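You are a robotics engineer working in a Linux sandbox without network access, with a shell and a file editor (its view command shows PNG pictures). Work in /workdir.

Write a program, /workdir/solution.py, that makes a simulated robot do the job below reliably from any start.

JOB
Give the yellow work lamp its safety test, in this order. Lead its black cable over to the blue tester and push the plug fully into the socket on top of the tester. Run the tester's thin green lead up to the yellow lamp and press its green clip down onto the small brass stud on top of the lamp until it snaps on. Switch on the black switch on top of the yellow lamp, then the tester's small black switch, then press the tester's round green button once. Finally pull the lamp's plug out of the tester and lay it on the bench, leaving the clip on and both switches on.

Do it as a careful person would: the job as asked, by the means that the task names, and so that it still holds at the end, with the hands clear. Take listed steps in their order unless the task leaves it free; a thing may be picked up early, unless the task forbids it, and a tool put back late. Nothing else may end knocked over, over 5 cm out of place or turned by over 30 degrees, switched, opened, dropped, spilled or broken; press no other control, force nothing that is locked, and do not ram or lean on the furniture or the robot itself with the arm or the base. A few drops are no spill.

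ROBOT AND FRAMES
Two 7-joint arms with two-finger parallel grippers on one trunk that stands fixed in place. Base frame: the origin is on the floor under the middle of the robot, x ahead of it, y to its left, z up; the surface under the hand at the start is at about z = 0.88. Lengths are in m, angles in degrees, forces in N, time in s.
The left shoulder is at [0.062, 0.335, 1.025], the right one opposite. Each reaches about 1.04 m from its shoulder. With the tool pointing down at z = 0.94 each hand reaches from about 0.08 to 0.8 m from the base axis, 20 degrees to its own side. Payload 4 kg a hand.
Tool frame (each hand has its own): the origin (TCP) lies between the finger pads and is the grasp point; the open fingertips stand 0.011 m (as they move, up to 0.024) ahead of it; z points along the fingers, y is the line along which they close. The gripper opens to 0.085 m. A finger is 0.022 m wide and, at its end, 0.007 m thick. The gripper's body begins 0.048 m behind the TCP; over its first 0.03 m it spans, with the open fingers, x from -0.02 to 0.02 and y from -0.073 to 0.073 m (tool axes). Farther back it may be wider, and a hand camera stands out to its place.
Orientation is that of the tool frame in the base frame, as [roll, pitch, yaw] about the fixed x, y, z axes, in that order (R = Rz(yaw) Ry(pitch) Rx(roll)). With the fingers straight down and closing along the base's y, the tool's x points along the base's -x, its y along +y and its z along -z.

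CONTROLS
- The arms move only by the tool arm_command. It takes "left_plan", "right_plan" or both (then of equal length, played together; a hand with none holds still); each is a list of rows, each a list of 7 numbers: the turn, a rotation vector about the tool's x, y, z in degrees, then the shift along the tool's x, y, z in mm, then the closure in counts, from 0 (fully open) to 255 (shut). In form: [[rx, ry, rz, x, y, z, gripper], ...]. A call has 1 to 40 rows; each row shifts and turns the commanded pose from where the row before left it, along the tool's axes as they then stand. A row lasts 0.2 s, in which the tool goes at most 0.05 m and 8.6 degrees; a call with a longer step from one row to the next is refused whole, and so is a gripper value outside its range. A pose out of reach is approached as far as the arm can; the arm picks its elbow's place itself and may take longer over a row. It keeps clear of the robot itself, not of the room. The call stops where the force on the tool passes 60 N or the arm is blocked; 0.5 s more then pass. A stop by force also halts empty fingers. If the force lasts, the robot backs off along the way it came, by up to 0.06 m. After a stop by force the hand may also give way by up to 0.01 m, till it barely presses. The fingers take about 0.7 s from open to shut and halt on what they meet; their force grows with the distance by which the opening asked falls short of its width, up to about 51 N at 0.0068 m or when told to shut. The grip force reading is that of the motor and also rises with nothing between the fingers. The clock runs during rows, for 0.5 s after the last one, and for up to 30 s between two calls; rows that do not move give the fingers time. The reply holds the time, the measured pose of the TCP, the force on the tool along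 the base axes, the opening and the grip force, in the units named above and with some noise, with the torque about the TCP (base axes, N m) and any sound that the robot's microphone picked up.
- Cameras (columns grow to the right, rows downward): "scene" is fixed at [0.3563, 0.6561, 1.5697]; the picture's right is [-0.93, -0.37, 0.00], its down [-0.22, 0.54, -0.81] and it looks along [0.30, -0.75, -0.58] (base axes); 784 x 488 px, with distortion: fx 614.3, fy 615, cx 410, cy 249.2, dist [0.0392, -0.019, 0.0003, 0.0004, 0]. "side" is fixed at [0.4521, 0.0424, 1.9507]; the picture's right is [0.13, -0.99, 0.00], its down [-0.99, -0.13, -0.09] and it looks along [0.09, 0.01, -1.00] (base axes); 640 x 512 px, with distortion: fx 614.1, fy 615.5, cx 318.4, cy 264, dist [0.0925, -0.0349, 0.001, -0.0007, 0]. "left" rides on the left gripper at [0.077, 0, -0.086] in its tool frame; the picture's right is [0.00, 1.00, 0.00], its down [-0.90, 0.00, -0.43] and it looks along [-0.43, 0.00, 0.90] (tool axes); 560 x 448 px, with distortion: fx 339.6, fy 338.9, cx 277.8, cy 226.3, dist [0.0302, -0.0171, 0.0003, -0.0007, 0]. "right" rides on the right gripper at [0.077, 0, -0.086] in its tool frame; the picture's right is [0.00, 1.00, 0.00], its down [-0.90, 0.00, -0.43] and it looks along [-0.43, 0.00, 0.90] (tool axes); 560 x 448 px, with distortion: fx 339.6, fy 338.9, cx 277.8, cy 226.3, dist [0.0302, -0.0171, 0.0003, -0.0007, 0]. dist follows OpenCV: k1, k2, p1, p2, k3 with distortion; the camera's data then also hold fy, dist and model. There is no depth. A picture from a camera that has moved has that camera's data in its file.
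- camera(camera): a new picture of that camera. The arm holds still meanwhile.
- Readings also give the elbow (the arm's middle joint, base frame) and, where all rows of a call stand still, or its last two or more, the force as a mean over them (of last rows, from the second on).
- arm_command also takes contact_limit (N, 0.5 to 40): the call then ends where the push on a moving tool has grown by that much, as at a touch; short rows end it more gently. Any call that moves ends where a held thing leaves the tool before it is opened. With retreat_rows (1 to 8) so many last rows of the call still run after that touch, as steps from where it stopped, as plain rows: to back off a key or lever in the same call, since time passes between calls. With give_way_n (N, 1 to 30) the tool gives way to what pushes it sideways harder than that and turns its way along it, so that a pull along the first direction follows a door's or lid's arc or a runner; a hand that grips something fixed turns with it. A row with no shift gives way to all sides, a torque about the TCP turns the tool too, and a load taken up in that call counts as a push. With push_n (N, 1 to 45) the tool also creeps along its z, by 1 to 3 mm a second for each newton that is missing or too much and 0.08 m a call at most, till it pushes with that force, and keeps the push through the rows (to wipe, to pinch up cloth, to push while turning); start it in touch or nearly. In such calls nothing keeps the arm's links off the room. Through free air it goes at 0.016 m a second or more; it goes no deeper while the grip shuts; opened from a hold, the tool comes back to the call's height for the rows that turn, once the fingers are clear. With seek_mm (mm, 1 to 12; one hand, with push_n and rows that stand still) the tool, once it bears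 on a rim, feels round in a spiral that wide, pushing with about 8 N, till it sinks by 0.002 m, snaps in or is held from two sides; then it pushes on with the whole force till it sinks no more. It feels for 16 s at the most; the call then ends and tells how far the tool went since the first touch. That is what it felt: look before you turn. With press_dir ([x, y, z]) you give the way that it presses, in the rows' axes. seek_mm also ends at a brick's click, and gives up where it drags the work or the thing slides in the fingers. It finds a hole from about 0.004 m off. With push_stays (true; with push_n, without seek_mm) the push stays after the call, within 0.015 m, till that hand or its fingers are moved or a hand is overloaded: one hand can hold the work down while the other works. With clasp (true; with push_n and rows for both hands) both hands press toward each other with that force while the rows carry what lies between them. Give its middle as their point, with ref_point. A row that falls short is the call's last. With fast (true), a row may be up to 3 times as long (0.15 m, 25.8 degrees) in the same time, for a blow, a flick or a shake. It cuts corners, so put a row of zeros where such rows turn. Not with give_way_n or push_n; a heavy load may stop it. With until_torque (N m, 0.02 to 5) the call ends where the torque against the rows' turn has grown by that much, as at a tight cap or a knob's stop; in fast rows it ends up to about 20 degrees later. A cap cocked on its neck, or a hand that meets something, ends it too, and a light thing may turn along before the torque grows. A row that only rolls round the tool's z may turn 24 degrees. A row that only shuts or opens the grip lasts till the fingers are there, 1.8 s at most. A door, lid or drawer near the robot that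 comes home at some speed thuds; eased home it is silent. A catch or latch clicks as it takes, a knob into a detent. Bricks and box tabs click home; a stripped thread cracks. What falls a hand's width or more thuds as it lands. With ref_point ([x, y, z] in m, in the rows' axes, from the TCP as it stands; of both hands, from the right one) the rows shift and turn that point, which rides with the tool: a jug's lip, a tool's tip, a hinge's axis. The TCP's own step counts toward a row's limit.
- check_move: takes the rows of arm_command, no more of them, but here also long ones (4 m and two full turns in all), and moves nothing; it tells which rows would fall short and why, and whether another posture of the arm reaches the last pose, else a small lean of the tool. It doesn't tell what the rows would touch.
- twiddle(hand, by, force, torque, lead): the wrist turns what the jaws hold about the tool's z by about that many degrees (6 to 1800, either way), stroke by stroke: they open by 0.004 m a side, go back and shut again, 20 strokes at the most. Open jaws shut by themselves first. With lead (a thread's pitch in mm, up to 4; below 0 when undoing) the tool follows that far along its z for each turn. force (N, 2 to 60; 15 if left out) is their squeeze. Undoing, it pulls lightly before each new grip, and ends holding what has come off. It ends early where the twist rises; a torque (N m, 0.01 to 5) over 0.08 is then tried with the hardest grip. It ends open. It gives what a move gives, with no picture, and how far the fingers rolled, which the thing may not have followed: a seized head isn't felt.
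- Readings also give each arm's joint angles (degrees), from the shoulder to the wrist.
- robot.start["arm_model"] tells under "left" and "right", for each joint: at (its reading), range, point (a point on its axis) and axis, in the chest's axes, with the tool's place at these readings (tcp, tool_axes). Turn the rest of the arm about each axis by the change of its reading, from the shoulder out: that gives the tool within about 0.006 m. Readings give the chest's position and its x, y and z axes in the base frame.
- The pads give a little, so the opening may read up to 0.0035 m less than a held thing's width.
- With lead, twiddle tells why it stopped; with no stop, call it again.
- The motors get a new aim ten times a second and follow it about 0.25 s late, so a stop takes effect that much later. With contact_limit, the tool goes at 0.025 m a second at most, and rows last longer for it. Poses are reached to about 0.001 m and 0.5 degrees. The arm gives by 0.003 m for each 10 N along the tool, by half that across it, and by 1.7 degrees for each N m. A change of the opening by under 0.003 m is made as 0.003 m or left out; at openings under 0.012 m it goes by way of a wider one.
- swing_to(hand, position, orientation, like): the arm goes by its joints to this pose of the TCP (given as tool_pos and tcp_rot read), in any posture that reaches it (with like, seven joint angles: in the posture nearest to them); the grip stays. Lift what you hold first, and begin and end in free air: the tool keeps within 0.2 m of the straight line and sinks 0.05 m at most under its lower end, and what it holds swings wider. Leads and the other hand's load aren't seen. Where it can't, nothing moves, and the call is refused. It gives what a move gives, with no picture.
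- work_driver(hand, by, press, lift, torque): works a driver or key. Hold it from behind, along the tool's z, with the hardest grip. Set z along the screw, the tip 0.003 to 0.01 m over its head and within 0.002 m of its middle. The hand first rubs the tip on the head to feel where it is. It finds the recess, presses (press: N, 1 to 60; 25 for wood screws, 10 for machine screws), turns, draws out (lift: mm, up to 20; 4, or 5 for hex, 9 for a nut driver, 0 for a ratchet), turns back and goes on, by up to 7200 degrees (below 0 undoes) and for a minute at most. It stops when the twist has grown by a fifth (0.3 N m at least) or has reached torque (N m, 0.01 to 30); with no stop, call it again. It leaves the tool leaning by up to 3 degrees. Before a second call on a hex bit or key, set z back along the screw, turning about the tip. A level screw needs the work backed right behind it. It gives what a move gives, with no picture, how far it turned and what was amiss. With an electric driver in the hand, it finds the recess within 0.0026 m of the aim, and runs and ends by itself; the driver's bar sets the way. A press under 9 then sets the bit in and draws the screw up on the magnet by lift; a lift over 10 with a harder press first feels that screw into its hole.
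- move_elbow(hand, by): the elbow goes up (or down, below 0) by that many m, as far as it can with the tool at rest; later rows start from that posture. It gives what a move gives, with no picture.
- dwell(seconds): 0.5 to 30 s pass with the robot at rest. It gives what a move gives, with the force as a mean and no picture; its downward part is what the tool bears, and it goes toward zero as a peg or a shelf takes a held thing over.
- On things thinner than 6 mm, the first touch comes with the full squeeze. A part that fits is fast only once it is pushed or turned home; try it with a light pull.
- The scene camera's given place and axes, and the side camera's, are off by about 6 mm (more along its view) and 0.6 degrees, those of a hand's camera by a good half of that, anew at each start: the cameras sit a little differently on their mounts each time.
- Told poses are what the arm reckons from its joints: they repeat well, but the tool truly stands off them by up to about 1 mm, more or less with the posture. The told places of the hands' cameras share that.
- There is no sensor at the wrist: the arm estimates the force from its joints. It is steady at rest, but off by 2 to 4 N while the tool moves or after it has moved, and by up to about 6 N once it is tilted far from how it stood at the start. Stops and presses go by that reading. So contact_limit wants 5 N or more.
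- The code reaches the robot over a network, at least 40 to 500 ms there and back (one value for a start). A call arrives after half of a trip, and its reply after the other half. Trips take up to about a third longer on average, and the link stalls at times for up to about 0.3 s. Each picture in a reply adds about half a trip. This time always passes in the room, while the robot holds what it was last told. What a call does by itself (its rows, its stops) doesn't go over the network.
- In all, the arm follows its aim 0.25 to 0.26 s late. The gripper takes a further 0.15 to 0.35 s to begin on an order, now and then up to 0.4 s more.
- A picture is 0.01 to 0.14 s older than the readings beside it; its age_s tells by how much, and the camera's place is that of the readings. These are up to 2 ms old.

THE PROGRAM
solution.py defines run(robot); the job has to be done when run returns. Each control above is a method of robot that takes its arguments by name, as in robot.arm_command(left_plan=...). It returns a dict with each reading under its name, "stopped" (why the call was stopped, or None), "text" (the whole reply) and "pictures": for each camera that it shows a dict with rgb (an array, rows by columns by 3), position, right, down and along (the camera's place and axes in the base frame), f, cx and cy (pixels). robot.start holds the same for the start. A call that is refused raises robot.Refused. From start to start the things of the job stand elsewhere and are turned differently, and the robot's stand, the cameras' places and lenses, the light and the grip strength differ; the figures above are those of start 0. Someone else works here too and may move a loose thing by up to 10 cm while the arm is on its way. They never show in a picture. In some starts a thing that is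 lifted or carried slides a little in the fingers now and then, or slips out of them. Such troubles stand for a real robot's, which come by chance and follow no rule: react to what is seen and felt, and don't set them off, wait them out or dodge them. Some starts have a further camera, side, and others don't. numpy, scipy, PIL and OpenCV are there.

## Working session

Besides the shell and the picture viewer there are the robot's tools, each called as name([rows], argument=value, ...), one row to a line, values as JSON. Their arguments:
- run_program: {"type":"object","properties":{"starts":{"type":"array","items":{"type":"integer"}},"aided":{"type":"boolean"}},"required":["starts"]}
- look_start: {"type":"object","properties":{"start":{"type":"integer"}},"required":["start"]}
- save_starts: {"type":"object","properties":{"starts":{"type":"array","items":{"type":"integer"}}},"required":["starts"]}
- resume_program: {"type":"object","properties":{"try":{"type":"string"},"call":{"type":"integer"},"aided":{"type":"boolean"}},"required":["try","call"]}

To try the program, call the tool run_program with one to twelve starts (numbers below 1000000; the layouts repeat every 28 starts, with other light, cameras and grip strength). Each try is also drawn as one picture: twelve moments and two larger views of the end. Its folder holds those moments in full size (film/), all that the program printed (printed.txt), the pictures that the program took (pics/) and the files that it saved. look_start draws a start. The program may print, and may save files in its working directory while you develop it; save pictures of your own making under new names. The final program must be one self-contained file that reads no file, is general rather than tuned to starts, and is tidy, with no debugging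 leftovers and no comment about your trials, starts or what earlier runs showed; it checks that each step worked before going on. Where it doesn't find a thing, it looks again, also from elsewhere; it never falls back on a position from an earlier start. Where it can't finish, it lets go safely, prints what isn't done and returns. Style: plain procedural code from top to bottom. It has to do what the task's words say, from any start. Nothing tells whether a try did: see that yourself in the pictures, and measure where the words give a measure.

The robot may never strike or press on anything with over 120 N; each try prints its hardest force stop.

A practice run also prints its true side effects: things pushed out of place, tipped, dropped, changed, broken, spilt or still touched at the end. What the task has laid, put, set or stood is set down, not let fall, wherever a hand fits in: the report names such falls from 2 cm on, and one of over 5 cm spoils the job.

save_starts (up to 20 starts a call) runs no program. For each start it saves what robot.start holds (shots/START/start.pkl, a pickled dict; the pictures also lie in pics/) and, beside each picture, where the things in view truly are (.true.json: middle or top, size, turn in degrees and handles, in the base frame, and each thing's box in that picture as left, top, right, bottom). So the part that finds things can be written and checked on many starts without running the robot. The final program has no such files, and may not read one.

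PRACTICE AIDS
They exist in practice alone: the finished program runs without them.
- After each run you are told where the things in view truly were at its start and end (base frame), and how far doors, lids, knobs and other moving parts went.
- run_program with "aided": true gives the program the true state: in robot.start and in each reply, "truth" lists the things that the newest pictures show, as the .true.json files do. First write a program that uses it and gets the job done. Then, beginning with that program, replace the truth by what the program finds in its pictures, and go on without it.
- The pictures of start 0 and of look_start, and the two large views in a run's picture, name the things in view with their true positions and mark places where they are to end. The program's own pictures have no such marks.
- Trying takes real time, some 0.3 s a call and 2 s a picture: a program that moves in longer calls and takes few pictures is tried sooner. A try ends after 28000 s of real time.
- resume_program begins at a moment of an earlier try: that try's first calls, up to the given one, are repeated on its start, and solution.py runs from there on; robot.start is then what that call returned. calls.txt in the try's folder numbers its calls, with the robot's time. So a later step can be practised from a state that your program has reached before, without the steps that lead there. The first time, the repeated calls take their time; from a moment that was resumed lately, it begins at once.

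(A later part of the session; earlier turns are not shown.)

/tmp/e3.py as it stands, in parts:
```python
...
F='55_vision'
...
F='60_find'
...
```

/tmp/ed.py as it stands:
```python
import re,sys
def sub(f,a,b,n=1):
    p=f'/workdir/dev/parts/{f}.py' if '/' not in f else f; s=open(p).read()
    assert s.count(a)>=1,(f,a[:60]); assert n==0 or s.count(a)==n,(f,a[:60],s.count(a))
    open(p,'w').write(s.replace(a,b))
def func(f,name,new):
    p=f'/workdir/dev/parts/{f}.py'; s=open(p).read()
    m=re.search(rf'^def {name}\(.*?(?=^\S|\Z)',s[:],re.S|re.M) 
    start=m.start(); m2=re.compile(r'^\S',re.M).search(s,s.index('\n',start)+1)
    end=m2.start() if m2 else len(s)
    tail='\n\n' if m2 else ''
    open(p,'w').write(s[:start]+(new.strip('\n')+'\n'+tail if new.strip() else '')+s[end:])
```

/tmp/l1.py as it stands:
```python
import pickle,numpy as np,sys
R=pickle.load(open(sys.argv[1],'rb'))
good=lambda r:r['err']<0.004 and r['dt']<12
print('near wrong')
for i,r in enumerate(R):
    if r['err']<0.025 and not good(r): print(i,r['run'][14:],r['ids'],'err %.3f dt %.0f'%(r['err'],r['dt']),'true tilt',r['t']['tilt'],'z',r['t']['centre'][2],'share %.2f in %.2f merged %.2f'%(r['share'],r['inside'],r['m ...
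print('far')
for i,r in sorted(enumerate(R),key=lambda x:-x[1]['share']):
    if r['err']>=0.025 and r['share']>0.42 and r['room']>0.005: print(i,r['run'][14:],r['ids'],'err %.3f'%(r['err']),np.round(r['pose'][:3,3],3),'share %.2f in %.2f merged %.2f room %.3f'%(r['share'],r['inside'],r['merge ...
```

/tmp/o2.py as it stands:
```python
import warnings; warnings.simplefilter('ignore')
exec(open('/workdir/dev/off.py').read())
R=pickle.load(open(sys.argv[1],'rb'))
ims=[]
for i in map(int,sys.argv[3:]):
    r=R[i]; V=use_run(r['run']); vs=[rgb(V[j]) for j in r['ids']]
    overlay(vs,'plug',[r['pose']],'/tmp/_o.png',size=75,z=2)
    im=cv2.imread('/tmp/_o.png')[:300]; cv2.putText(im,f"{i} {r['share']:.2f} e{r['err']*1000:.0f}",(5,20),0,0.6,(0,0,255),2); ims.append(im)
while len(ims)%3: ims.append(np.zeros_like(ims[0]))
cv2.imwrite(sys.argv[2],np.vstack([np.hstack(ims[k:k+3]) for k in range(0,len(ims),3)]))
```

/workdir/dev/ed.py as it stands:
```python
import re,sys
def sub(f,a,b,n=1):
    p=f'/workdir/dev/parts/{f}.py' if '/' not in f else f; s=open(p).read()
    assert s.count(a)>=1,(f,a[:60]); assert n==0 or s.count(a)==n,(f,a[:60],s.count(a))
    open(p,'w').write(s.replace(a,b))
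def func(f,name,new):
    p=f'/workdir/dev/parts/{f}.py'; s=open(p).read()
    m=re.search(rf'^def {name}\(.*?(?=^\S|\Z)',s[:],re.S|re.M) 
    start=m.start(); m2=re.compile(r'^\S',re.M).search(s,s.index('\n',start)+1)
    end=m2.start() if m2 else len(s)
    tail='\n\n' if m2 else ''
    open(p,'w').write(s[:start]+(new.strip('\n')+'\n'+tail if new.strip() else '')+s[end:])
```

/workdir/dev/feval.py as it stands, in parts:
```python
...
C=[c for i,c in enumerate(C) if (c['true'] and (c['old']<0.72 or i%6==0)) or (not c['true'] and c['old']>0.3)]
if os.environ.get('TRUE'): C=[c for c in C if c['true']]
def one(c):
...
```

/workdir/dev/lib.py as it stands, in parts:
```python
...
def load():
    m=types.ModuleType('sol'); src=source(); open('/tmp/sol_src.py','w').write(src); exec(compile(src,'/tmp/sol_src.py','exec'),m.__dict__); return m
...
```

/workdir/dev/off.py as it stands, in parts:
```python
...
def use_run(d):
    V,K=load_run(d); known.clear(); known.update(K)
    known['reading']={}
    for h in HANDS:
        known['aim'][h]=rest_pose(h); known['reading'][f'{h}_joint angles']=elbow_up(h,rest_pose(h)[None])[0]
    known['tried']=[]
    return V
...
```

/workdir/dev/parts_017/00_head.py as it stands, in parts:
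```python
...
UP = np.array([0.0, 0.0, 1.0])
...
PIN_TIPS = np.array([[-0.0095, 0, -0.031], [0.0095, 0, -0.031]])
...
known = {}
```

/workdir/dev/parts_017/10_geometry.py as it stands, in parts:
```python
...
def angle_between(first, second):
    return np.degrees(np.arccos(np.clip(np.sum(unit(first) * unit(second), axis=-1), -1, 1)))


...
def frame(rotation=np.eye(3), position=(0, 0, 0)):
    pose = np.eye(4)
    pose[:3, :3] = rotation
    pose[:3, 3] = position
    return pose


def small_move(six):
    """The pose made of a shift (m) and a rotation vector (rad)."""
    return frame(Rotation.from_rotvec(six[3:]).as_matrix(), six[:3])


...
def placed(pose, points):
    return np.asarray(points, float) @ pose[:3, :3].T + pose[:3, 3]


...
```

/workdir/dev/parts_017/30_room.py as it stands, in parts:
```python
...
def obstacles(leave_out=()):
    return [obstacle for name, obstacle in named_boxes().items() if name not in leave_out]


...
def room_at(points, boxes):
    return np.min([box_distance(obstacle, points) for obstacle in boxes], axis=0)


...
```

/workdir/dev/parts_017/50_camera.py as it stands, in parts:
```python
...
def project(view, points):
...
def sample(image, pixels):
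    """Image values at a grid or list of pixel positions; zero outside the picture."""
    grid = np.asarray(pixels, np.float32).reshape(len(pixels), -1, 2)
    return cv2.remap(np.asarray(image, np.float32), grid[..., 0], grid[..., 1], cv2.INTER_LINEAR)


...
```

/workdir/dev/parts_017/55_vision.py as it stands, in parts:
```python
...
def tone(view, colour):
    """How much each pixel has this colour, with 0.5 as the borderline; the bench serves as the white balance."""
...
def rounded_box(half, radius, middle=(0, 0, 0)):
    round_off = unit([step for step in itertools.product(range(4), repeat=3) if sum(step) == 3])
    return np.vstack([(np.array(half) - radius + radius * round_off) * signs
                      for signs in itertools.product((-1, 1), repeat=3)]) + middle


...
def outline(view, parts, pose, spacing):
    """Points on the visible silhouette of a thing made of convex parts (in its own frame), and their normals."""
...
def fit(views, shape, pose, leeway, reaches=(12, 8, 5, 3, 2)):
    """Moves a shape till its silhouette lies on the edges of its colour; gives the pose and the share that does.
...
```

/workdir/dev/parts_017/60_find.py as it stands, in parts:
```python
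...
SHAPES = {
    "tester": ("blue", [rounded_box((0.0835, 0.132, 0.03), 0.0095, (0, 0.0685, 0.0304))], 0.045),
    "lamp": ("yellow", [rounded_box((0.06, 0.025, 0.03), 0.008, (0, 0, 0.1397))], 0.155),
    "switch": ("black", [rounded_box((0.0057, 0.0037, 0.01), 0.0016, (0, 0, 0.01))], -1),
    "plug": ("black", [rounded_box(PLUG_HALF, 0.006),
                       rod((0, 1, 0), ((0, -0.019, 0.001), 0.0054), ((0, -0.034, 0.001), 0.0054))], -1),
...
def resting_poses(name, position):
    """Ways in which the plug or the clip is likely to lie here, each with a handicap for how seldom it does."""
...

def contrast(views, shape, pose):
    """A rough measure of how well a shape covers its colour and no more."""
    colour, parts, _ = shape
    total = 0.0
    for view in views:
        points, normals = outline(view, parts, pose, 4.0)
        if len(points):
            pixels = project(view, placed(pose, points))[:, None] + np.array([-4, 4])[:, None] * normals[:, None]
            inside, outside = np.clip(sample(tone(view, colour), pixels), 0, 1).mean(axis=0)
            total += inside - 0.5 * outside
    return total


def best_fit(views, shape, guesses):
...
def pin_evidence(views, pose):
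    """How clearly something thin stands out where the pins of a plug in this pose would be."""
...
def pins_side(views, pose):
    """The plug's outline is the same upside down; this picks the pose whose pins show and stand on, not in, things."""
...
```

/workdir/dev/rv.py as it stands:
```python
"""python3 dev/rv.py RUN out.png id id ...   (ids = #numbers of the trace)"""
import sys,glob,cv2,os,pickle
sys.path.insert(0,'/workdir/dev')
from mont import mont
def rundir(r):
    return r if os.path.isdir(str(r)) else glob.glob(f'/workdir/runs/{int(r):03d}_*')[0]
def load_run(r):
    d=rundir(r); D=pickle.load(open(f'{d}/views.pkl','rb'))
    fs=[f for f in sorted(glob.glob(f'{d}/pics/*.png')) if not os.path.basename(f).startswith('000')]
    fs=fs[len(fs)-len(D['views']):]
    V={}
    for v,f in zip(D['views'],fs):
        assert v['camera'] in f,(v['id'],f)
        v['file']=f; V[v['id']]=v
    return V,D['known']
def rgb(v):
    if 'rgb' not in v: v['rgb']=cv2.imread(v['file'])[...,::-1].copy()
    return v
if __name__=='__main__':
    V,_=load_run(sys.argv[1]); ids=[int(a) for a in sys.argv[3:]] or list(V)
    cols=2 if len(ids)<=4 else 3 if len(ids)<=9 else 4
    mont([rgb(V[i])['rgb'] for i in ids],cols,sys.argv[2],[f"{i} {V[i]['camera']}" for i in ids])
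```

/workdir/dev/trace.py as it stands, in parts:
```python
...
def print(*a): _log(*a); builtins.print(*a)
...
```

View /tmp/a.png

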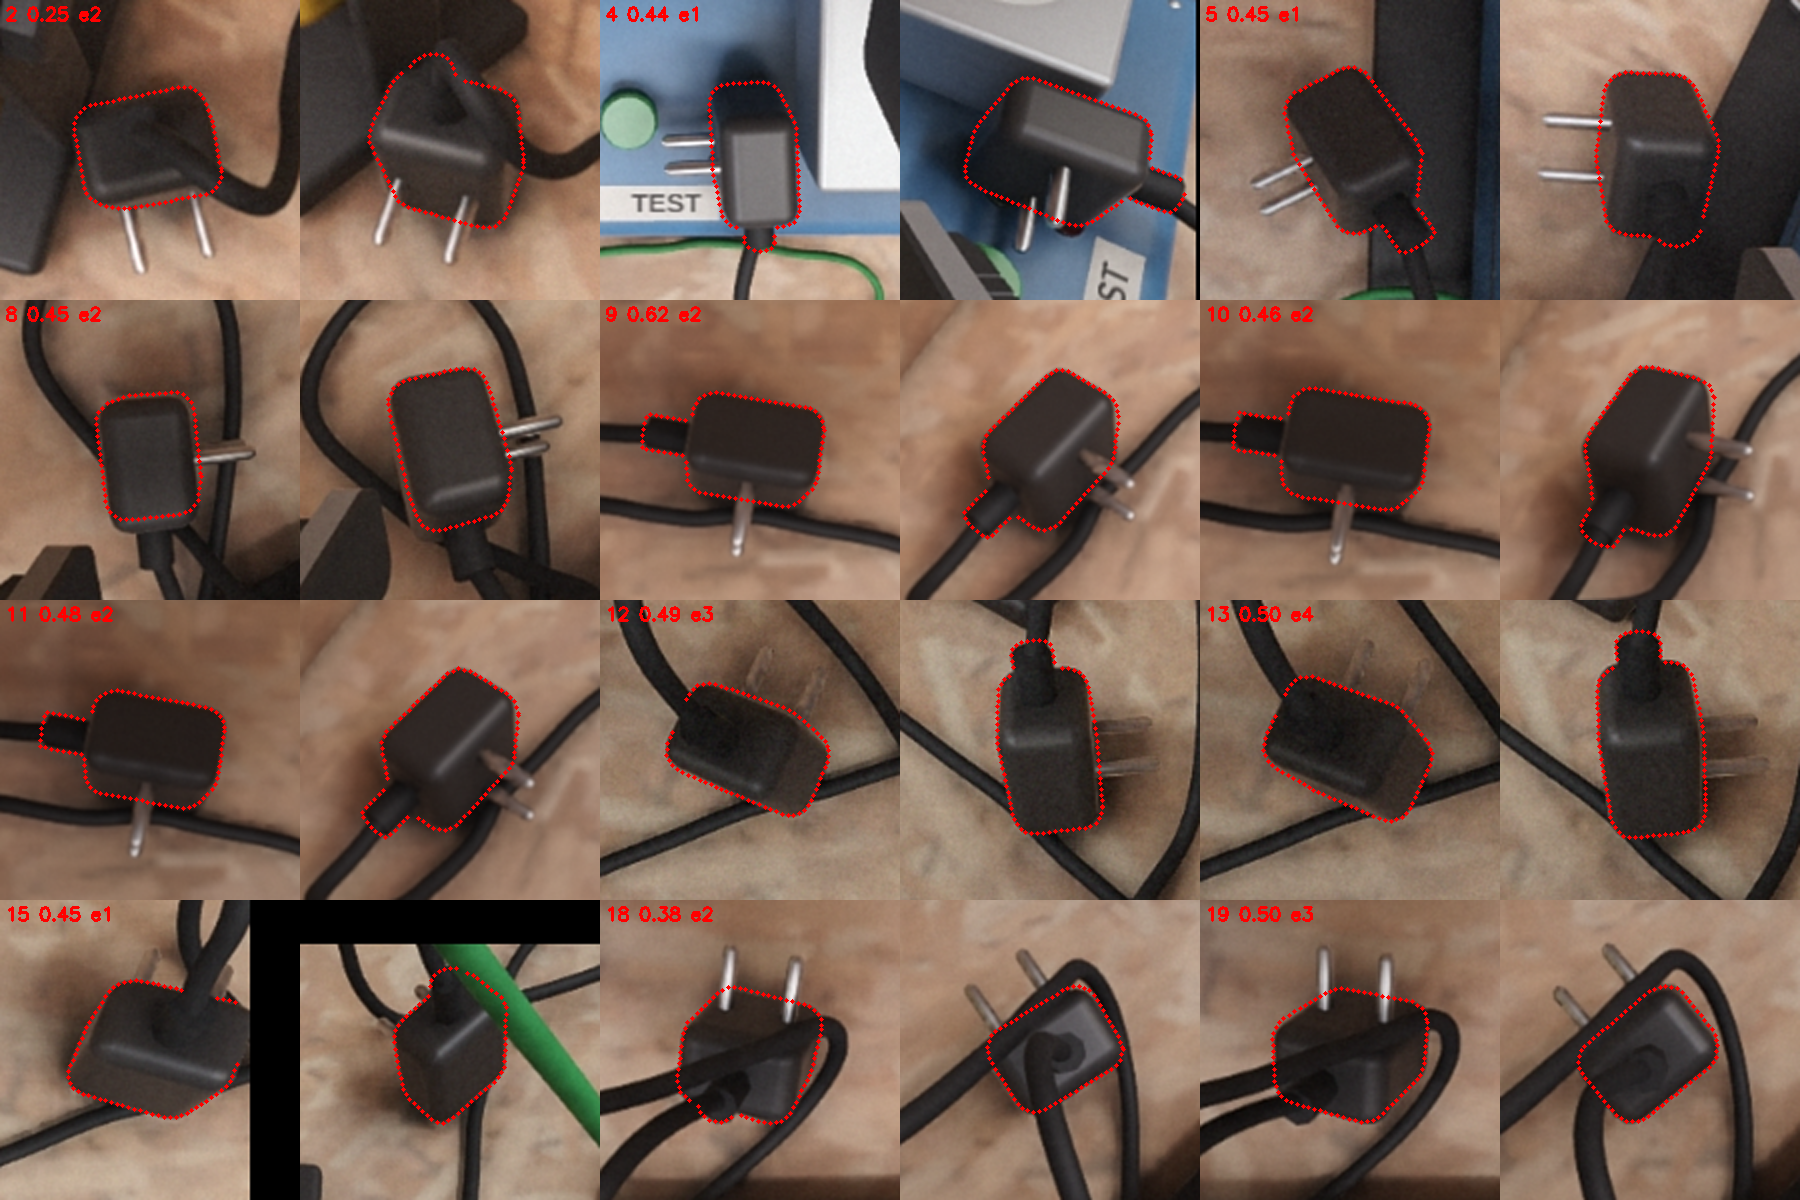

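```bash
cd /workdir; cat > /tmp/p2.py <<'E'
BOX_TURNS=Rotation.create_group("O").as_matrix()
LEE=(0.005, 0.005, 0.005, 12, 12, 12)
def best_fit(views, name, guesses, N=30):
    shape=SHAPES[name]
    guesses = sorted(guesses, key=lambda guess: guess[1] - contrast(views, shape, guess[0]))[:N]
    rough = [(fit(views, shape, pose, LEE, (12,8))[0], handicap) for pose, handicap in guesses]
    rough = sorted(rough, key=lambda guess: guess[1] - contrast(views, shape, guess[0]))[:8]
    out=[]
    for pose,handicap in rough:
        pose,share=fit(views,shape,pose,(0.005, 0.005, 0.005, 12, 8, 12),(8,5,3,2))
        if name=='plug':
            pose=pins_side(views,pose); share+=np.clip(pin_evidence(views,pose)/150,0,0.3)
        out.append((pose,share,handicap))
    return max(out, key=lambda entry: entry[1] - entry[2])
def pose_in(views, name, position):
    shape, radius = SHAPES[name], 0.0205 if name == "plug" else 0.013
    ball = (shape[0], [rounded_box(np.full(3, radius), radius)], -1)
    middle = fit(views, ball, frame(position=position), (0.01, 0.01, 0.01, 0, 0, 0), (24, 16, 12))[0][:3, 3]
    best = best_fit(views, name, resting_poses(name, middle))
    for k in range(4):
        if best[1] >= 0.68: break
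        if k%2: guesses=[(frame(rotation, best[0][:3,3]), 0.05) for rotation in Rotation.random(300, known["random"]).as_matrix()]
        else: guesses=[(best[0]@frame(r),0.05) for r in BOX_TURNS]
        best=max(best,best_fit(views,name,guesses),key=lambda one: one[1]-one[2])
    return best[:2]
E
time TRUE=1 python3 dev/feval.py /tmp/f2.pkl /tmp/p2.py; python3 /tmp/l1.py /tmp/f2.pkl
```

```text
113 time 1.74
good 94 .44 .48 .50 .52 .57 .57 .58 .58 .59 .60 .60 .62 .63 .64 .65 .65 .65 .66 .66 .67 .67 .68 .68 .69 .69 .69 .69 .70 .70 .70 .70 .70 .71 .71 .71 .71 .71 .71 .71 .72 .72 .72 .72 .72 .72 .72 .73 .73 .73 .73 
near 17 .37 .38 .40 .41 .43 .46 .49 .51 .51 .54 .54 .56 .57 .57 .59 .69 .84
far 2 .22 .34
near wrong
6 013_start19 (48, 50) err 0.013 dt 63 true tilt 1 z 0.979 share 0.46 in 0.99 merged 0.43
11 013_start26 (114, 116) err 0.004 dt 3 true tilt 58 z 0.901 share 0.69 in 0.93 merged 0.12
56 017_start20 (146, 148) err 0.019 dt 9 true tilt 90 z 0.958 share 0.40 in 0.87 merged 0.35
62 017_start20 (279, 281) err 0.021 dt 80 true tilt 90 z 0.958 share 0.37 in 0.81 merged 0.36
74 017_start20 (543, 545) err 0.019 dt 52 true tilt 90 z 0.906 share 0.54 in 0.85 merged 0.23
80 017_start7 (168, 171) err 0.019 dt 8 true tilt 73 z 0.904 share 0.38 in 0.88 merged 0.43
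91 028_start35 (220, 222) err 0.007 dt 20 true tilt 98 z 0.901 share 0.84 in 0.91 merged 0.33
92 028_start35 (243, 246) err 0.005 dt 22 true tilt 98 z 0.901 share 0.54 in 0.89 merged 0.25
93 028_start35 (277, 279) err 0.007 dt 91 true tilt 98 z 0.901 share 0.41 in 0.89 merged 0.34
94 028_start35 (311, 314) err 0.015 dt 2 true tilt 98 z 0.901 share 0.43 in 0.90 merged 0.38
99 028_start44 (172, 175) err 0.018 dt 1 true tilt 90 z 0.905 share 0.57 in 0.87 merged 0.32
102 028_start44 (205, 208) err 0.019 dt 0 true tilt 90 z 0.905 share 0.59 in 0.83 merged 0.32
103 028_start44 (211, 214) err 0.020 dt 33 true tilt 90 z 0.905 share 0.51 in 0.99 merged 0.41
105 028_start44 (240, 243) err 0.019 dt 0 true tilt 90 z 0.905 share 0.51 in 0.92 merged 0.40
107 028_start44 (254, 257) err 0.019 dt 0 true tilt 90 z 0.905 share 0.56 in 0.93 merged 0.33
111 028_start48 (56, 58) err 0.012 dt 7 true tilt 117 z 0.912 share 0.49 in 0.88 merged 0.26
112 028_start48 (113, 115) err 0.009 dt 16 true tilt 117 z 0.913 share 0.57 in 0.95 merged 0.44
far
real	1m44.218s
user	3m21.261s
sys	0m0.442s
```

```bash
cd /workdir; python3 /tmp/o2.py /tmp/f2.pkl /tmp/a.png 91 92 93 94 99 102 103 105 74 80 111 112; python3 - <<'E'
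import pickle,numpy as np
R=pickle.load(open('/tmp/f2.pkl','rb'))
for i in (91,92,93,99,102,103): print(R[i]['t'],np.round(R[i]['pose'][:3],3).tolist())
E
```

```text
{'name': 'yellow task lamp plug', 'centre': [0.803, 0.001, 0.901], 'size': [0.036, 0.04, 0.045], 'yaw': -11.0, 'tilt': 98, 'foot_top_z': [0.88, 0.922]} [[-0.207, -0.136, 0.969, 0.815], [-0.028, -0.989, -0.145, -0.0], [0.978, -0.057, 0.201, 0.896]]
{'name': 'yellow task lamp plug', 'centre': [0.803, 0.001, 0.901], 'size': [0.036, 0.04, 0.045], 'yaw': -11.0, 'tilt': 98, 'foot_top_z': [0.88, 0.922]} [[0.492, -0.314, 0.812, 0.809], [-0.112, -0.948, -0.299, 0.002], [0.863, 0.056, -0.502, 0.9]]
{'name': 'yellow task lamp plug', 'centre': [0.803, 0.001, 0.901], 'size': [0.036, 0.04, 0.045], 'yaw': -11.0, 'tilt': 98, 'foot_top_z': [0.88, 0.922]} [[-0.972, -0.199, 0.123, 0.808], [0.204, -0.978, 0.03, 0.002], [0.114, 0.054, 0.992, 0.903]]
{'name': 'yellow task lamp plug', 'centre': [0.842, -0.075, 0.905], 'size': [0.036, 0.04, 0.045], 'yaw': 65.0, 'tilt': 90, 'foot_top_z': [0.88, 0.93]} [[-0.069, 0.393, 0.917, 0.834], [-0.184, 0.898, -0.399, -0.07], [-0.98, -0.196, 0.01, 0.901]]
{'name': 'yellow task lamp plug', 'centre': [0.842, -0.075, 0.905], 'size': [0.036, 0.04, 0.045], 'yaw': 65.0, 'tilt': 90, 'foot_top_z': [0.88, 0.93]} [[-0.078, 0.385, 0.919, 0.834], [-0.198, 0.898, -0.393, -0.07], [-0.977, -0.213, 0.006, 0.9]]
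{'name': 'yellow task lamp plug', 'centre': [0.842, -0.075, 0.905], 'size': [0.036, 0.04, 0.045], 'yaw': 65.0, 'tilt': 90, 'foot_top_z': [0.88, 0.93]} [[0.414, 0.366, -0.833, 0.832], [0.587, -0.807, -0.063, -0.064], [-0.696, -0.463, -0.549, 0.916]]
```

View /tmp/a.png

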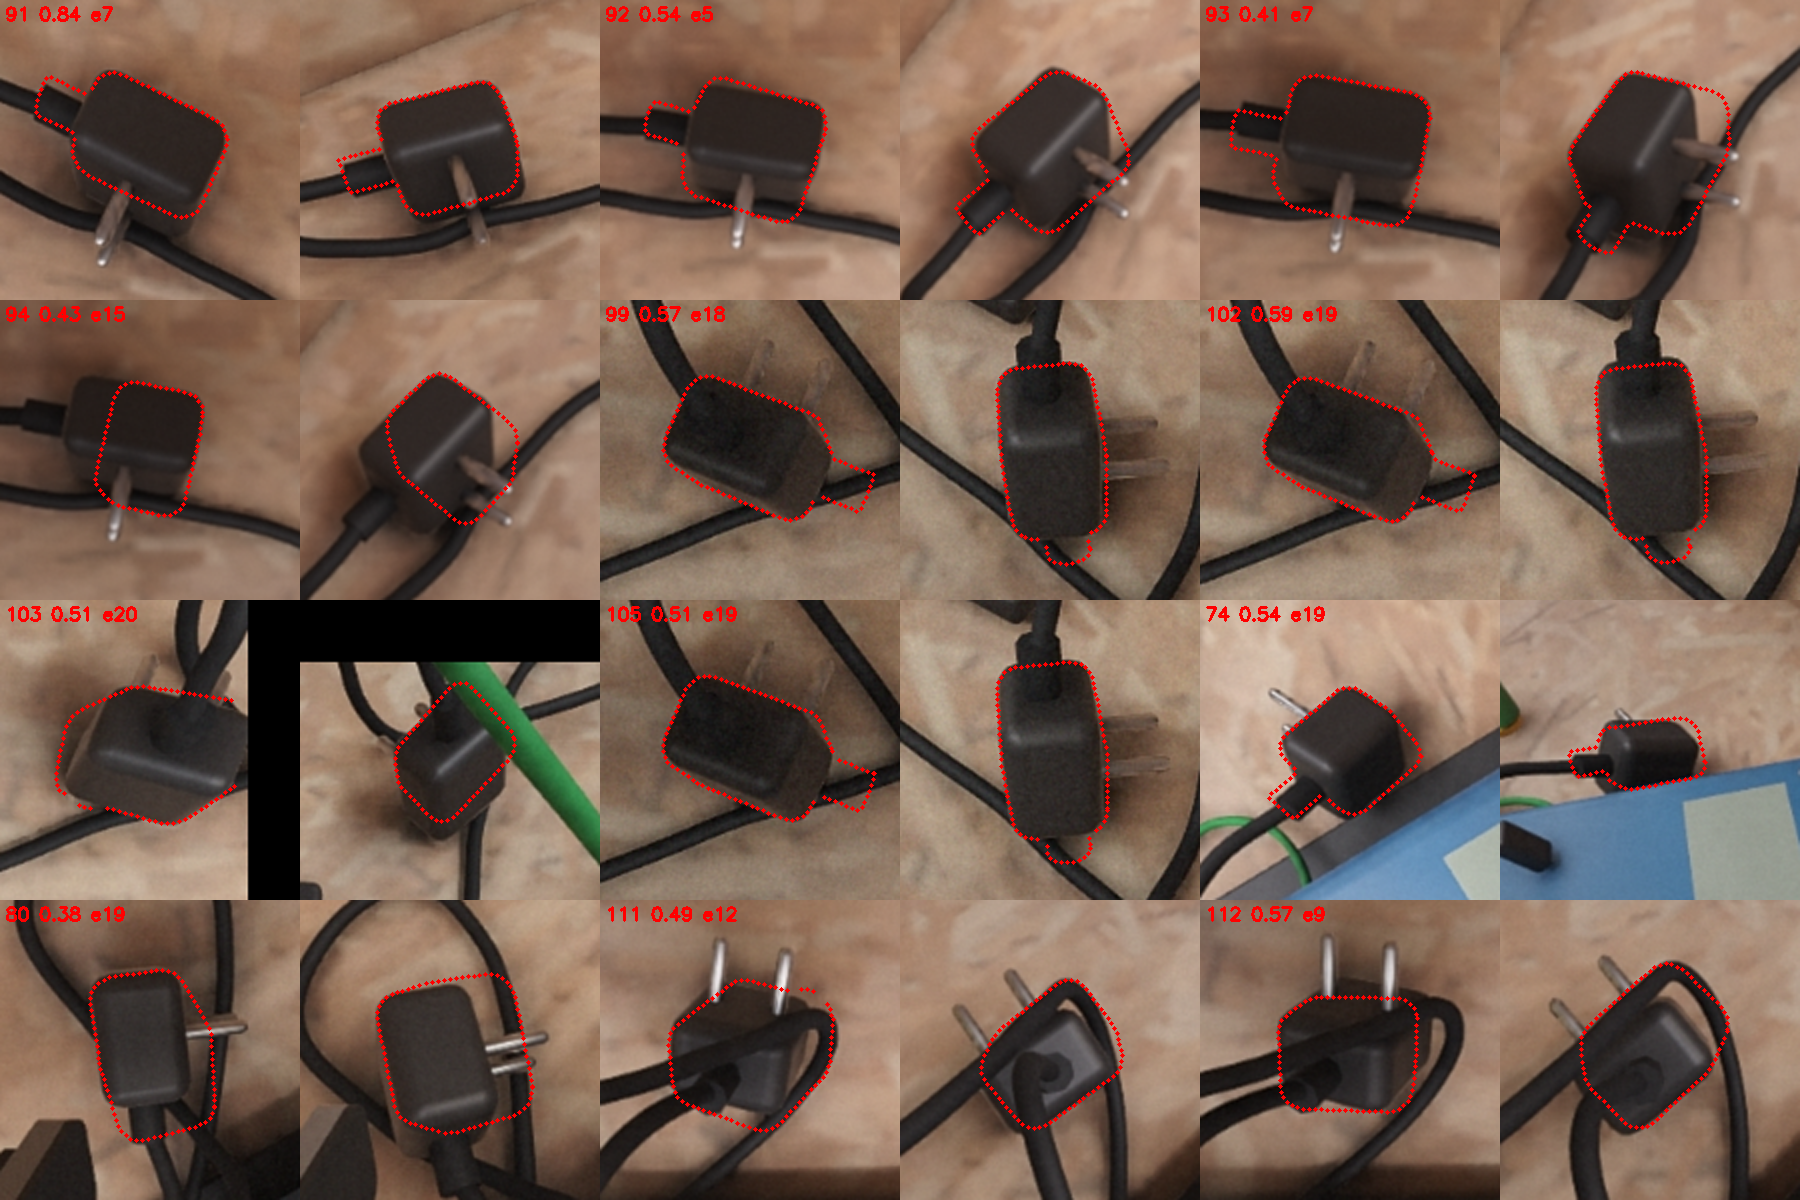

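```bash
cd /workdir; cat > /tmp/pool.py <<'E'
import warnings; warnings.simplefilter('ignore')
import os; os.environ['OMP_NUM_THREADS']='1'; os.environ['OPENBLAS_NUM_THREADS']='1'
exec(open('/workdir/dev/off.py').read())
cv2.setNumThreads(1)
import multiprocessing as mp
R=pickle.load(open('/tmp/f0.pkl','rb'))
R=[r for r in R if '016_start7' not in r['run'] and ((r['true'] and r['share']<0.66) or (not r['true'] and r['share']>0.33 and r['room']>0.005))]
print(len(R),sum(r['true'] for r in R))
S=SHAPES['plug']; BT=Rotation.create_group("O").as_matrix()
def feats(vs,p,s):
    q=[]
    for v in vs:
        pts,n=outline(v,S[1],p,2.0)
        if len(pts):
            px=project(v,placed(p,pts))[:,None]+np.array([-5,-2.5,2.5,5])[:,None]*n[:,None]; q.append(sample(tone(v,'black'),px))
    q=np.vstack(q) if q else np.zeros((1,4))
    low=room_at(placed(p, np.vstack([PIN_TIPS, *S[1]])), obstacles(("socket","clip"))).min()
    return [s,*np.clip(q,0,1).mean(0),*(q>0.5).mean(0),pin_evidence(vs,p),low,len(q)]
def one(c):
    V=use_run(c['run']); known.pop('plug',None); vs=[rgb(V[j]) for j in c['ids']]; G=[]
    mid=c['pose'][:3,3]
    g=[frame(r,mid) for r in Rotation.random(500,1).as_matrix()]; G+=sorted(g,key=lambda p:-contrast(vs,S,p))[:40]
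    G+=[c['pose']@frame(r) for r in BT]
    if c['true']:
        g=[frame(rot,np.array(c['t']['centre'])+0.009*rot[:,2]) for rot in Rotation.random(4000,1).as_matrix() if abs(angle_between(rot[:,2],UP)-c['t']['tilt'])<8]
        G+=sorted(g,key=lambda p:-contrast(vs,S,p))[:15]
    out=[]
    for k,p in enumerate(G):
        p,s=fit(vs,S,p,(0.005,0.005,0.005,12,8,12),(12,8,5,3,2) if k<64 else (6,4,3,2)); p=pins_side(vs,p)
        out.append((k,p,feats(vs,p,s)))
    return dict(c,pool=out)
with mp.Pool(2) as P: T=P.map(one,R,2)
pickle.dump(T,open('/tmp/pool.pkl','wb'))
E
time python3 /tmp/pool.py
```

```text
113 70
real	3m26.195s
user	6m43.943s
sys	0m0.583s
```

```bash
cd /workdir; cat > /tmp/rk.py <<'E'
import pickle,numpy as np
from scipy.optimize import minimize
T=pickle.load(open('/tmp/pool.pkl','rb'))
cases=[];neg=[]
for c in T:
    P=np.array([p for k,p,f in c['pool']]); F=np.array([f for k,p,f in c['pool']]); K=np.array([k for k,p,f in c['pool']])
    X=np.c_[F[:,0],F[:,1:9],np.clip(F[:,9],0,45)/100,np.clip(-F[:,10]-0.002,0,0.02)*100,np.clip(F[:,10]-0.002,0,0.02)*100]
    if c['true']:
        e=np.linalg.norm(P[:,:3,3]-0.009*P[:,:3,2]-c['t']['centre'],axis=1); dt=np.abs(np.degrees(np.arccos(P[:,2,2]))-c['t']['tilt'])
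        ok=(e<0.004)&(dt<10)
        if ok.any(): cases.append((X,ok,K,c))
    elif np.median(F[:,11])>200: neg.append((X,c))
print(len(cases),len(neg))
names='share in5 in2 out2 out5 bin5 bin2 bout2 bout5 pins sunk hover'.split()
def ev(w,tag):
    a=sum(ok[np.argmax(X@w)] for X,ok,K,c in cases); b=sum(ok[K<64][np.argmax(X[K<64]@w)] for X,ok,K,c in cases); r=sum(ok[K<64].any() for X,ok,K,c in cases)
    pos=np.sort([(X@w).max() for X,ok,K,c in cases]); ng=np.sort([(X@w).max() for X,c in neg])
    print(tag,'right',a,'without truth seeds',b,'of',r,'\n pos',np.round(pos[:22],2),'\n neg',np.round(ng[-10:],2))
def loss(w,idx):
    L=0
    for X,ok,K,c in cases:
        s=X[:,idx]@w; s=np.exp(s-s.max()); L-=np.log(s[ok].sum()/s.sum()+1e-9)
    return L+0.002*w@w
for idx in (list(range(12)),[0,9],[0,2,9],[0,2,3,9],[0,2,3,9,10,11],[0,2,4,9,10,11],[0,6,9,10,11],[2,3,9,10,11],[0,2,9,10,11]):
    w=minimize(loss,np.ones(len(idx)),args=(idx,)).x; W=np.zeros(12); W[idx]=w/abs(w[0]); ev(W,str({names[i]:round(float(W[i]),2) for i in idx})+f' scale {w[0]:.0f} loss {loss(w,idx):.1f}')
E
python3 /tmp/rk.py
```

```text
65 26
{'share': 1.0, 'in5': 0.19, 'in2': 0.36, 'out2': -0.39, 'out5': -0.08, 'bin5': 0.09, 'bin2': 0.31, 'bout2': -0.09, 'bout5': 0.24, 'pins': 0.57, 'sunk': -0.1, 'hover': -0.03} scale 25 loss 9.9 right 63 without truth seeds 53 of 56 
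 pos [0.95 1.07 1.08 1.18 1.2  1.22 1.23 1.25 1.31 1.33 1.33 1.33 1.34 1.36
 1.37 1.38 1.38 1.38 1.39 1.39 1.39 1.39] 
 neg [1.03 1.04 1.04 1.04 1.04 1.06 1.08 1.08 1.09 1.25]
{'share': 1.0, 'pins': 0.47} scale 33 loss 11.6 right 62 without truth seeds 53 of 56 
 pos [0.33 0.43 0.46 0.47 0.48 0.49 0.51 0.54 0.56 0.57 0.58 0.58 0.59 0.6
 0.61 0.61 0.62 0.62 0.62 0.62 0.62 0.63] 
 neg [0.39 0.39 0.41 0.42 0.42 0.43 0.43 0.43 0.46 0.52]
{'share': 1.0, 'in2': 0.41, 'pins': 0.43} scale 30 loss 11.0 right 63 without truth seeds 53 of 56 
 pos [0.67 0.81 0.83 0.86 0.86 0.88 0.89 0.91 0.93 0.94 0.94 0.96 0.97 0.97
 0.98 0.99 0.99 0.99 0.99 1.   1.   1.  ] 
 neg [0.75 0.75 0.76 0.77 0.78 0.8  0.81 0.82 0.83 0.89]
{'share': 1.0, 'in2': 0.52, 'out2': -0.3, 'pins': 0.49} scale 27 loss 10.7 right 63 without truth seeds 53 of 56 
 pos [0.59 0.72 0.75 0.82 0.83 0.84 0.86 0.88 0.9  0.93 0.93 0.94 0.95 0.96
 0.96 0.97 0.97 0.97 0.98 0.98 0.98 0.98] 
 neg [0.7  0.7  0.7  0.7  0.72 0.74 0.77 0.78 0.79 0.86]
{'share': 1.0, 'in2': 0.55, 'out2': -0.27, 'pins': 0.6, 'sunk': -0.09, 'hover': -0.04} scale 26 loss 10.4 right 62 without truth seeds 53 of 56 
 pos [0.63 0.76 0.78 0.81 0.83 0.86 0.88 0.93 0.95 0.97 0.99 1.   1.   1.02
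 1.02 1.02 1.02 1.03 1.04 1.04 1.05 1.05] 
 neg [0.7  0.71 0.71 0.71 0.72 0.73 0.73 0.73 0.74 0.89]
{'share': 1.0, 'in2': 0.47, 'out5': -0.07, 'pins': 0.56, 'sunk': -0.09, 'hover': -0.04} scale 28 loss 10.6 right 62 without truth seeds 53 of 56 
 pos [0.68 0.81 0.83 0.84 0.85 0.88 0.9  0.94 0.97 0.97 0.99 1.   1.01 1.01
 1.01 1.02 1.02 1.03 1.03 1.04 1.05 1.06] 
 neg [0.73 0.74 0.75 0.75 0.75 0.76 0.76 0.78 0.78 0.91]
{'share': 1.0, 'bin2': 0.38, 'pins': 0.5, 'sunk': -0.07, 'hover': -0.03} scale 29 loss 10.7 right 62 without truth seeds 53 of 56 
 pos [0.67 0.76 0.78 0.8  0.81 0.83 0.86 0.88 0.91 0.92 0.94 0.95 0.95 0.95
 0.96 0.96 0.96 0.96 0.98 1.   1.   1.  ] 
 neg [0.7  0.7  0.7  0.71 0.72 0.72 0.73 0.75 0.75 0.87]
{'in2': 1.0, 'out2': -0.87, 'pins': 0.74, 'sunk': -0.12, 'hover': -0.06} scale 26 loss 14.4 right 60 without truth seeds 50 of 56 
 pos [0.46 0.47 0.48 0.5  0.57 0.57 0.57 0.58 0.6  0.61 0.63 0.63 0.63 0.64
 0.66 0.67 0.68 0.68 0.69 0.69 0.69 0.7 ] 
 neg [0.39 0.41 0.42 0.43 0.44 0.44 0.45 0.45 0.49 0.58]
{'share': 1.0, 'in2': 0.45, 'pins': 0.54, 'sunk': -0.09, 'hover': -0.04} scale 28 loss 10.6 right 62 without truth seeds 53 of 56 
 pos [0.7  0.83 0.85 0.86 0.87 0.89 0.91 0.94 0.97 0.98 1.   1.   1.01 1.02
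 1.02 1.02 1.03 1.03 1.04 1.04 1.05 1.06] 
 neg [0.75 0.75 0.76 0.76 0.77 0.77 0.77 0.79 0.8  0.91]
```

```bash
cd /workdir; cat > /tmp/p3.py <<'E'
BOX_TURNS=Rotation.create_group("O").as_matrix()
ROUNDS=int(os.environ.get('ROUNDS',6)); JT=float(os.environ.get('JT',0.003)); JR=float(os.environ.get('JR',0.2)); RE=eval(os.environ.get('RE','(7,5,3,2)'))
def best_fits(views, name, guesses, reaches):
    shape, fits = SHAPES[name], []
    for pose, handicap in sorted(guesses, key=lambda guess: guess[1] - contrast(views, shape, guess[0]))[:10]:
        pose, share = fit(views, shape, pose, (0.005, 0.005, 0.005, 12, 8, 12), reaches)
        if name == "plug":
            pose = pins_side(views, pose)
            share += np.clip(pin_evidence(views, pose) / 200, 0, 0.25)
        fits.append((share - handicap, pose))
    return fits
def pose_in(views, name, position):
    shape, radius = SHAPES[name], 0.0205 if name == "plug" else 0.013
    ball = (shape[0], [rounded_box(np.full(3, radius), radius)], -1)
    middle = fit(views, ball, frame(position=position), (0.01, 0.01, 0.01, 0, 0, 0), (24, 16, 12))[0][:3, 3]
    fits, random = best_fits(views, name, resting_poses(name, middle), (12, 8, 5, 3, 2)), known["random"]
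    for _ in range(ROUNDS):
        fits.sort(key=lambda entry: -entry[0])
        if fits[0][0] > 0.7:
            break
        guesses = [(pose @ frame(rotation) @ small_move(random.normal(0, 3 * [JT] + 3 * [JR])), 0.02)
                   for _, pose in fits[:10] for rotation in BOX_TURNS]
        fits += best_fits(views, name, guesses, RE)
    return max(fits, key=lambda entry: entry[0])[::-1]
E
time TRUE=1 python3 dev/feval.py /tmp/f3.pkl /tmp/p3.py; python3 /tmp/l1.py /tmp/f3.pkl
```

```text
113 time 2.61
good 98 .46 .48 .49 .53 .56 .56 .58 .59 .59 .60 .61 .61 .62 .63 .64 .64 .64 .65 .65 .65 .65 .65 .65 .65 .66 .66 .66 .67 .67 .67 .68 .68 .69 .69 .69 .69 .69 .69 .70 .70 .70 .70 .70 .70 .70 .70 .70 .70 .70 .71 
near 13 .35 .42 .43 .44 .46 .48 .49 .49 .52 .53 .54 .54 .55
far 2 .22 .34
near wrong
6 013_start19 (48, 50) err 0.013 dt 63 true tilt 1 z 0.979 share 0.46 in 0.99 merged 0.43
22 016_start15 (281, 284) err 0.005 dt 12 true tilt 90 z 0.9 share 0.44 in 0.97 merged 0.71
56 017_start20 (146, 148) err 0.017 dt 58 true tilt 90 z 0.958 share 0.42 in 0.89 merged 0.44
61 017_start20 (248, 250) err 0.022 dt 72 true tilt 90 z 0.958 share 0.35 in 0.73 merged 0.41
74 017_start20 (543, 545) err 0.022 dt 57 true tilt 90 z 0.906 share 0.52 in 0.85 merged 0.22
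98 028_start44 (149, 152) err 0.004 dt 0 true tilt 90 z 0.905 share 0.55 in 0.99 merged 0.35
99 028_start44 (172, 175) err 0.018 dt 1 true tilt 90 z 0.905 share 0.53 in 0.89 merged 0.32
102 028_start44 (205, 208) err 0.019 dt 1 true tilt 90 z 0.905 share 0.54 in 0.85 merged 0.33
103 028_start44 (211, 214) err 0.020 dt 1 true tilt 90 z 0.905 share 0.43 in 0.97 merged 0.44
105 028_start44 (240, 243) err 0.019 dt 0 true tilt 90 z 0.905 share 0.48 in 0.92 merged 0.40
107 028_start44 (254, 257) err 0.019 dt 0 true tilt 90 z 0.905 share 0.54 in 0.90 merged 0.30
111 028_start48 (56, 58) err 0.012 dt 5 true tilt 117 z 0.912 share 0.49 in 0.86 merged 0.29
112 028_start48 (113, 115) err 0.007 dt 18 true tilt 117 z 0.913 share 0.49 in 0.92 merged 0.44
far
real	2m36.260s
user	4m58.995s
sys	0m0.446s
```

```bash
cd /workdir; python3 - <<'E'
import sys; sys.path.insert(0,'dev')
from ed import sub, func
func('60_find','contrast','''
def contrast(views, shape, pose):
    """A rough measure of how well a shape covers its colour and no more; about 0.75 where it lies right."""
    colour, parts, _ = shape
    total = 0.0
    for view in views:
        points, normals = outline(view, parts, pose, 4.0)
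        if len(points):
            pixels = project(view, placed(pose, points))[:, None] + np.array([-3, 3])[:, None] * normals[:, None]
            inside, outside = np.clip(sample(tone(view, colour), pixels), 0, 1).mean(axis=0)
            total += inside - 0.5 * outside
    return total / len(views)
''')
func('60_find','best_fit','')
func('60_find','pose_in','''
def scored_fits(views, name, guesses, reaches):
    """Fits from the most promising guesses, each with a score: the share of its outline that fits, and a little more."""
    shape, fits = SHAPES[name], []
    for pose, handicap in sorted(guesses, key=lambda guess: guess[1] / 2 - contrast(views, shape, guess[0]))[:10]:
        pose, score = fit(views, shape, pose, (0.005, 0.005, 0.005, 12, 8, 12), reaches)
        if name == "plug":
            pose = pins_side(views, pose)
            score += np.clip(pin_evidence(views, pose) / 200, 0, 0.25) + (contrast(views, shape, pose) - 0.75) / 2
        fits.append((score - handicap, pose))
    return fits


def pose_in(views, name, position):
    """The pose of the plug or the clip near a position and its score; poor fits are tried again, turned all ways."""
    radius = 0.0205 if name == "plug" else 0.013
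    ball = (SHAPES[name][0], [rounded_box(np.full(3, radius), radius)], -1)
    middle = fit(views, ball, frame(position=position), (0.01, 0.01, 0.01, 0, 0, 0), (24, 16, 12))[0][:3, 3]
    fits = scored_fits(views, name, resting_poses(name, middle), (12, 8, 5, 3, 2))
    for _ in range(6):
        fits.sort(key=lambda entry: -entry[0])
        if not 0.15 < fits[0][0] < 0.68:
            break
        guesses = [(pose @ frame(rotation) @ small_move(known["random"].normal(0, 3 * [0.003] + 3 * [0.2])), 0.03)
                   for _, pose in fits[:10] for rotation in Rotation.create_group("O").as_matrix()]
        fits += scored_fits(views, name, guesses, (7, 5, 3, 2))
    score, pose = max(fits, key=lambda entry: entry[0])
    return pose, score
''')
sub('/workdir/dev/feval.py',"if os.environ.get('TRUE')","C=[c for c in C if c['true'] or '016_start7' not in c['run']]\nif os.environ.get('TRUE')")
E
time python3 dev/feval.py /tmp/f4.pkl; python3 /tmp/l1.py /tmp/f4.pkl
```

```text
220 time 3.13
good 98 .39 .44 .45 .46 .49 .49 .51 .56 .56 .57 .57 .57 .58 .59 .59 .60 .60 .61 .61 .62 .62 .62 .63 .63 .64 .66 .67 .67 .67 .67 .68 .68 .68 .68 .69 .69 .69 .70 .70 .70 .70 .71 .71 .72 .72 .72 .72 .72 .72 .72 
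near 14 .10 .30 .44 .44 .46 .47 .48 .48 .49 .49 .50 .52 .56 .74
far 108  .30 .30 .30 .30 .30 .31 .31 .31 .32 .32 .33 .33 .34 .34 .34 .35 .35 .36 .40 .40 .41 .41 .41 .42 .43 .43 .44 .47 .56 .58
near wrong
6 013_start19 (48, 50) err 0.013 dt 63 true tilt 1 z 0.979 share 0.44 in 0.99 merged 0.43
41 016_start15 (281, 284) err 0.009 dt 6 true tilt 90 z 0.9 share 0.10 in 0.87 merged 0.54
86 017_start20 (146, 148) err 0.020 dt 70 true tilt 90 z 0.958 share 0.30 in 0.77 merged 0.38
92 017_start20 (189, 191) err 0.011 dt 21 true tilt 90 z 0.958 share 0.49 in 0.78 merged 0.25
133 017_start20 (543, 545) err 0.021 dt 55 true tilt 90 z 0.906 share 0.49 in 0.89 merged 0.23
156 028_start35 (220, 222) err 0.006 dt 15 true tilt 98 z 0.901 share 0.74 in 0.92 merged 0.29
159 028_start35 (243, 246) err 0.006 dt 19 true tilt 98 z 0.901 share 0.46 in 0.89 merged 0.24
179 028_start44 (149, 152) err 0.004 dt 1 true tilt 90 z 0.905 share 0.56 in 0.99 merged 0.34
181 028_start44 (172, 175) err 0.019 dt 1 true tilt 90 z 0.905 share 0.48 in 0.93 merged 0.35
188 028_start44 (205, 208) err 0.019 dt 3 true tilt 90 z 0.905 share 0.50 in 0.99 merged 0.38
195 028_start44 (240, 243) err 0.019 dt 1 true tilt 90 z 0.905 share 0.44 in 0.96 merged 0.42
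199 028_start44 (254, 257) err 0.019 dt 1 true tilt 90 z 0.905 share 0.52 in 0.90 merged 0.30
208 028_start48 (56, 58) err 0.009 dt 12 true tilt 117 z 0.912 share 0.47 in 0.88 merged 0.36
214 028_start48 (113, 115) err 0.010 dt 17 true tilt 117 z 0.913 share 0.48 in 0.92 merged 0.33
far
39 016_start15 (256, 258) err 0.567 [0.606 0.439 1.009] share 0.58 in 0.99 merged 0.32 room 0.011
34 016_start15 (222, 225) err 0.561 [0.606 0.44  1.008] share 0.56 in 0.99 merged 0.32 room 0.011
171 028_start35 (316, 318) err 0.439 [0.507 0.318 0.898] share 0.47 in 0.99 merged 0.41 room 0.018
76 017_start10 (19, 22) err 0.473 [0.6   0.249 0.888] share 0.44 in 0.99 merged 0.48 room 0.008
217 028_start48 (117, 120) err 0.542 [0.561 0.377 0.923] share 0.43 in 0.88 merged 0.37 room 0.006
112 017_start20 (377, 379) err 0.171 [ 0.647 -0.136  0.938] share 0.43 in 0.99 merged 0.47 room 0.015
real	5m53.266s
user	11m36.441s
sys	0m0.787s
```

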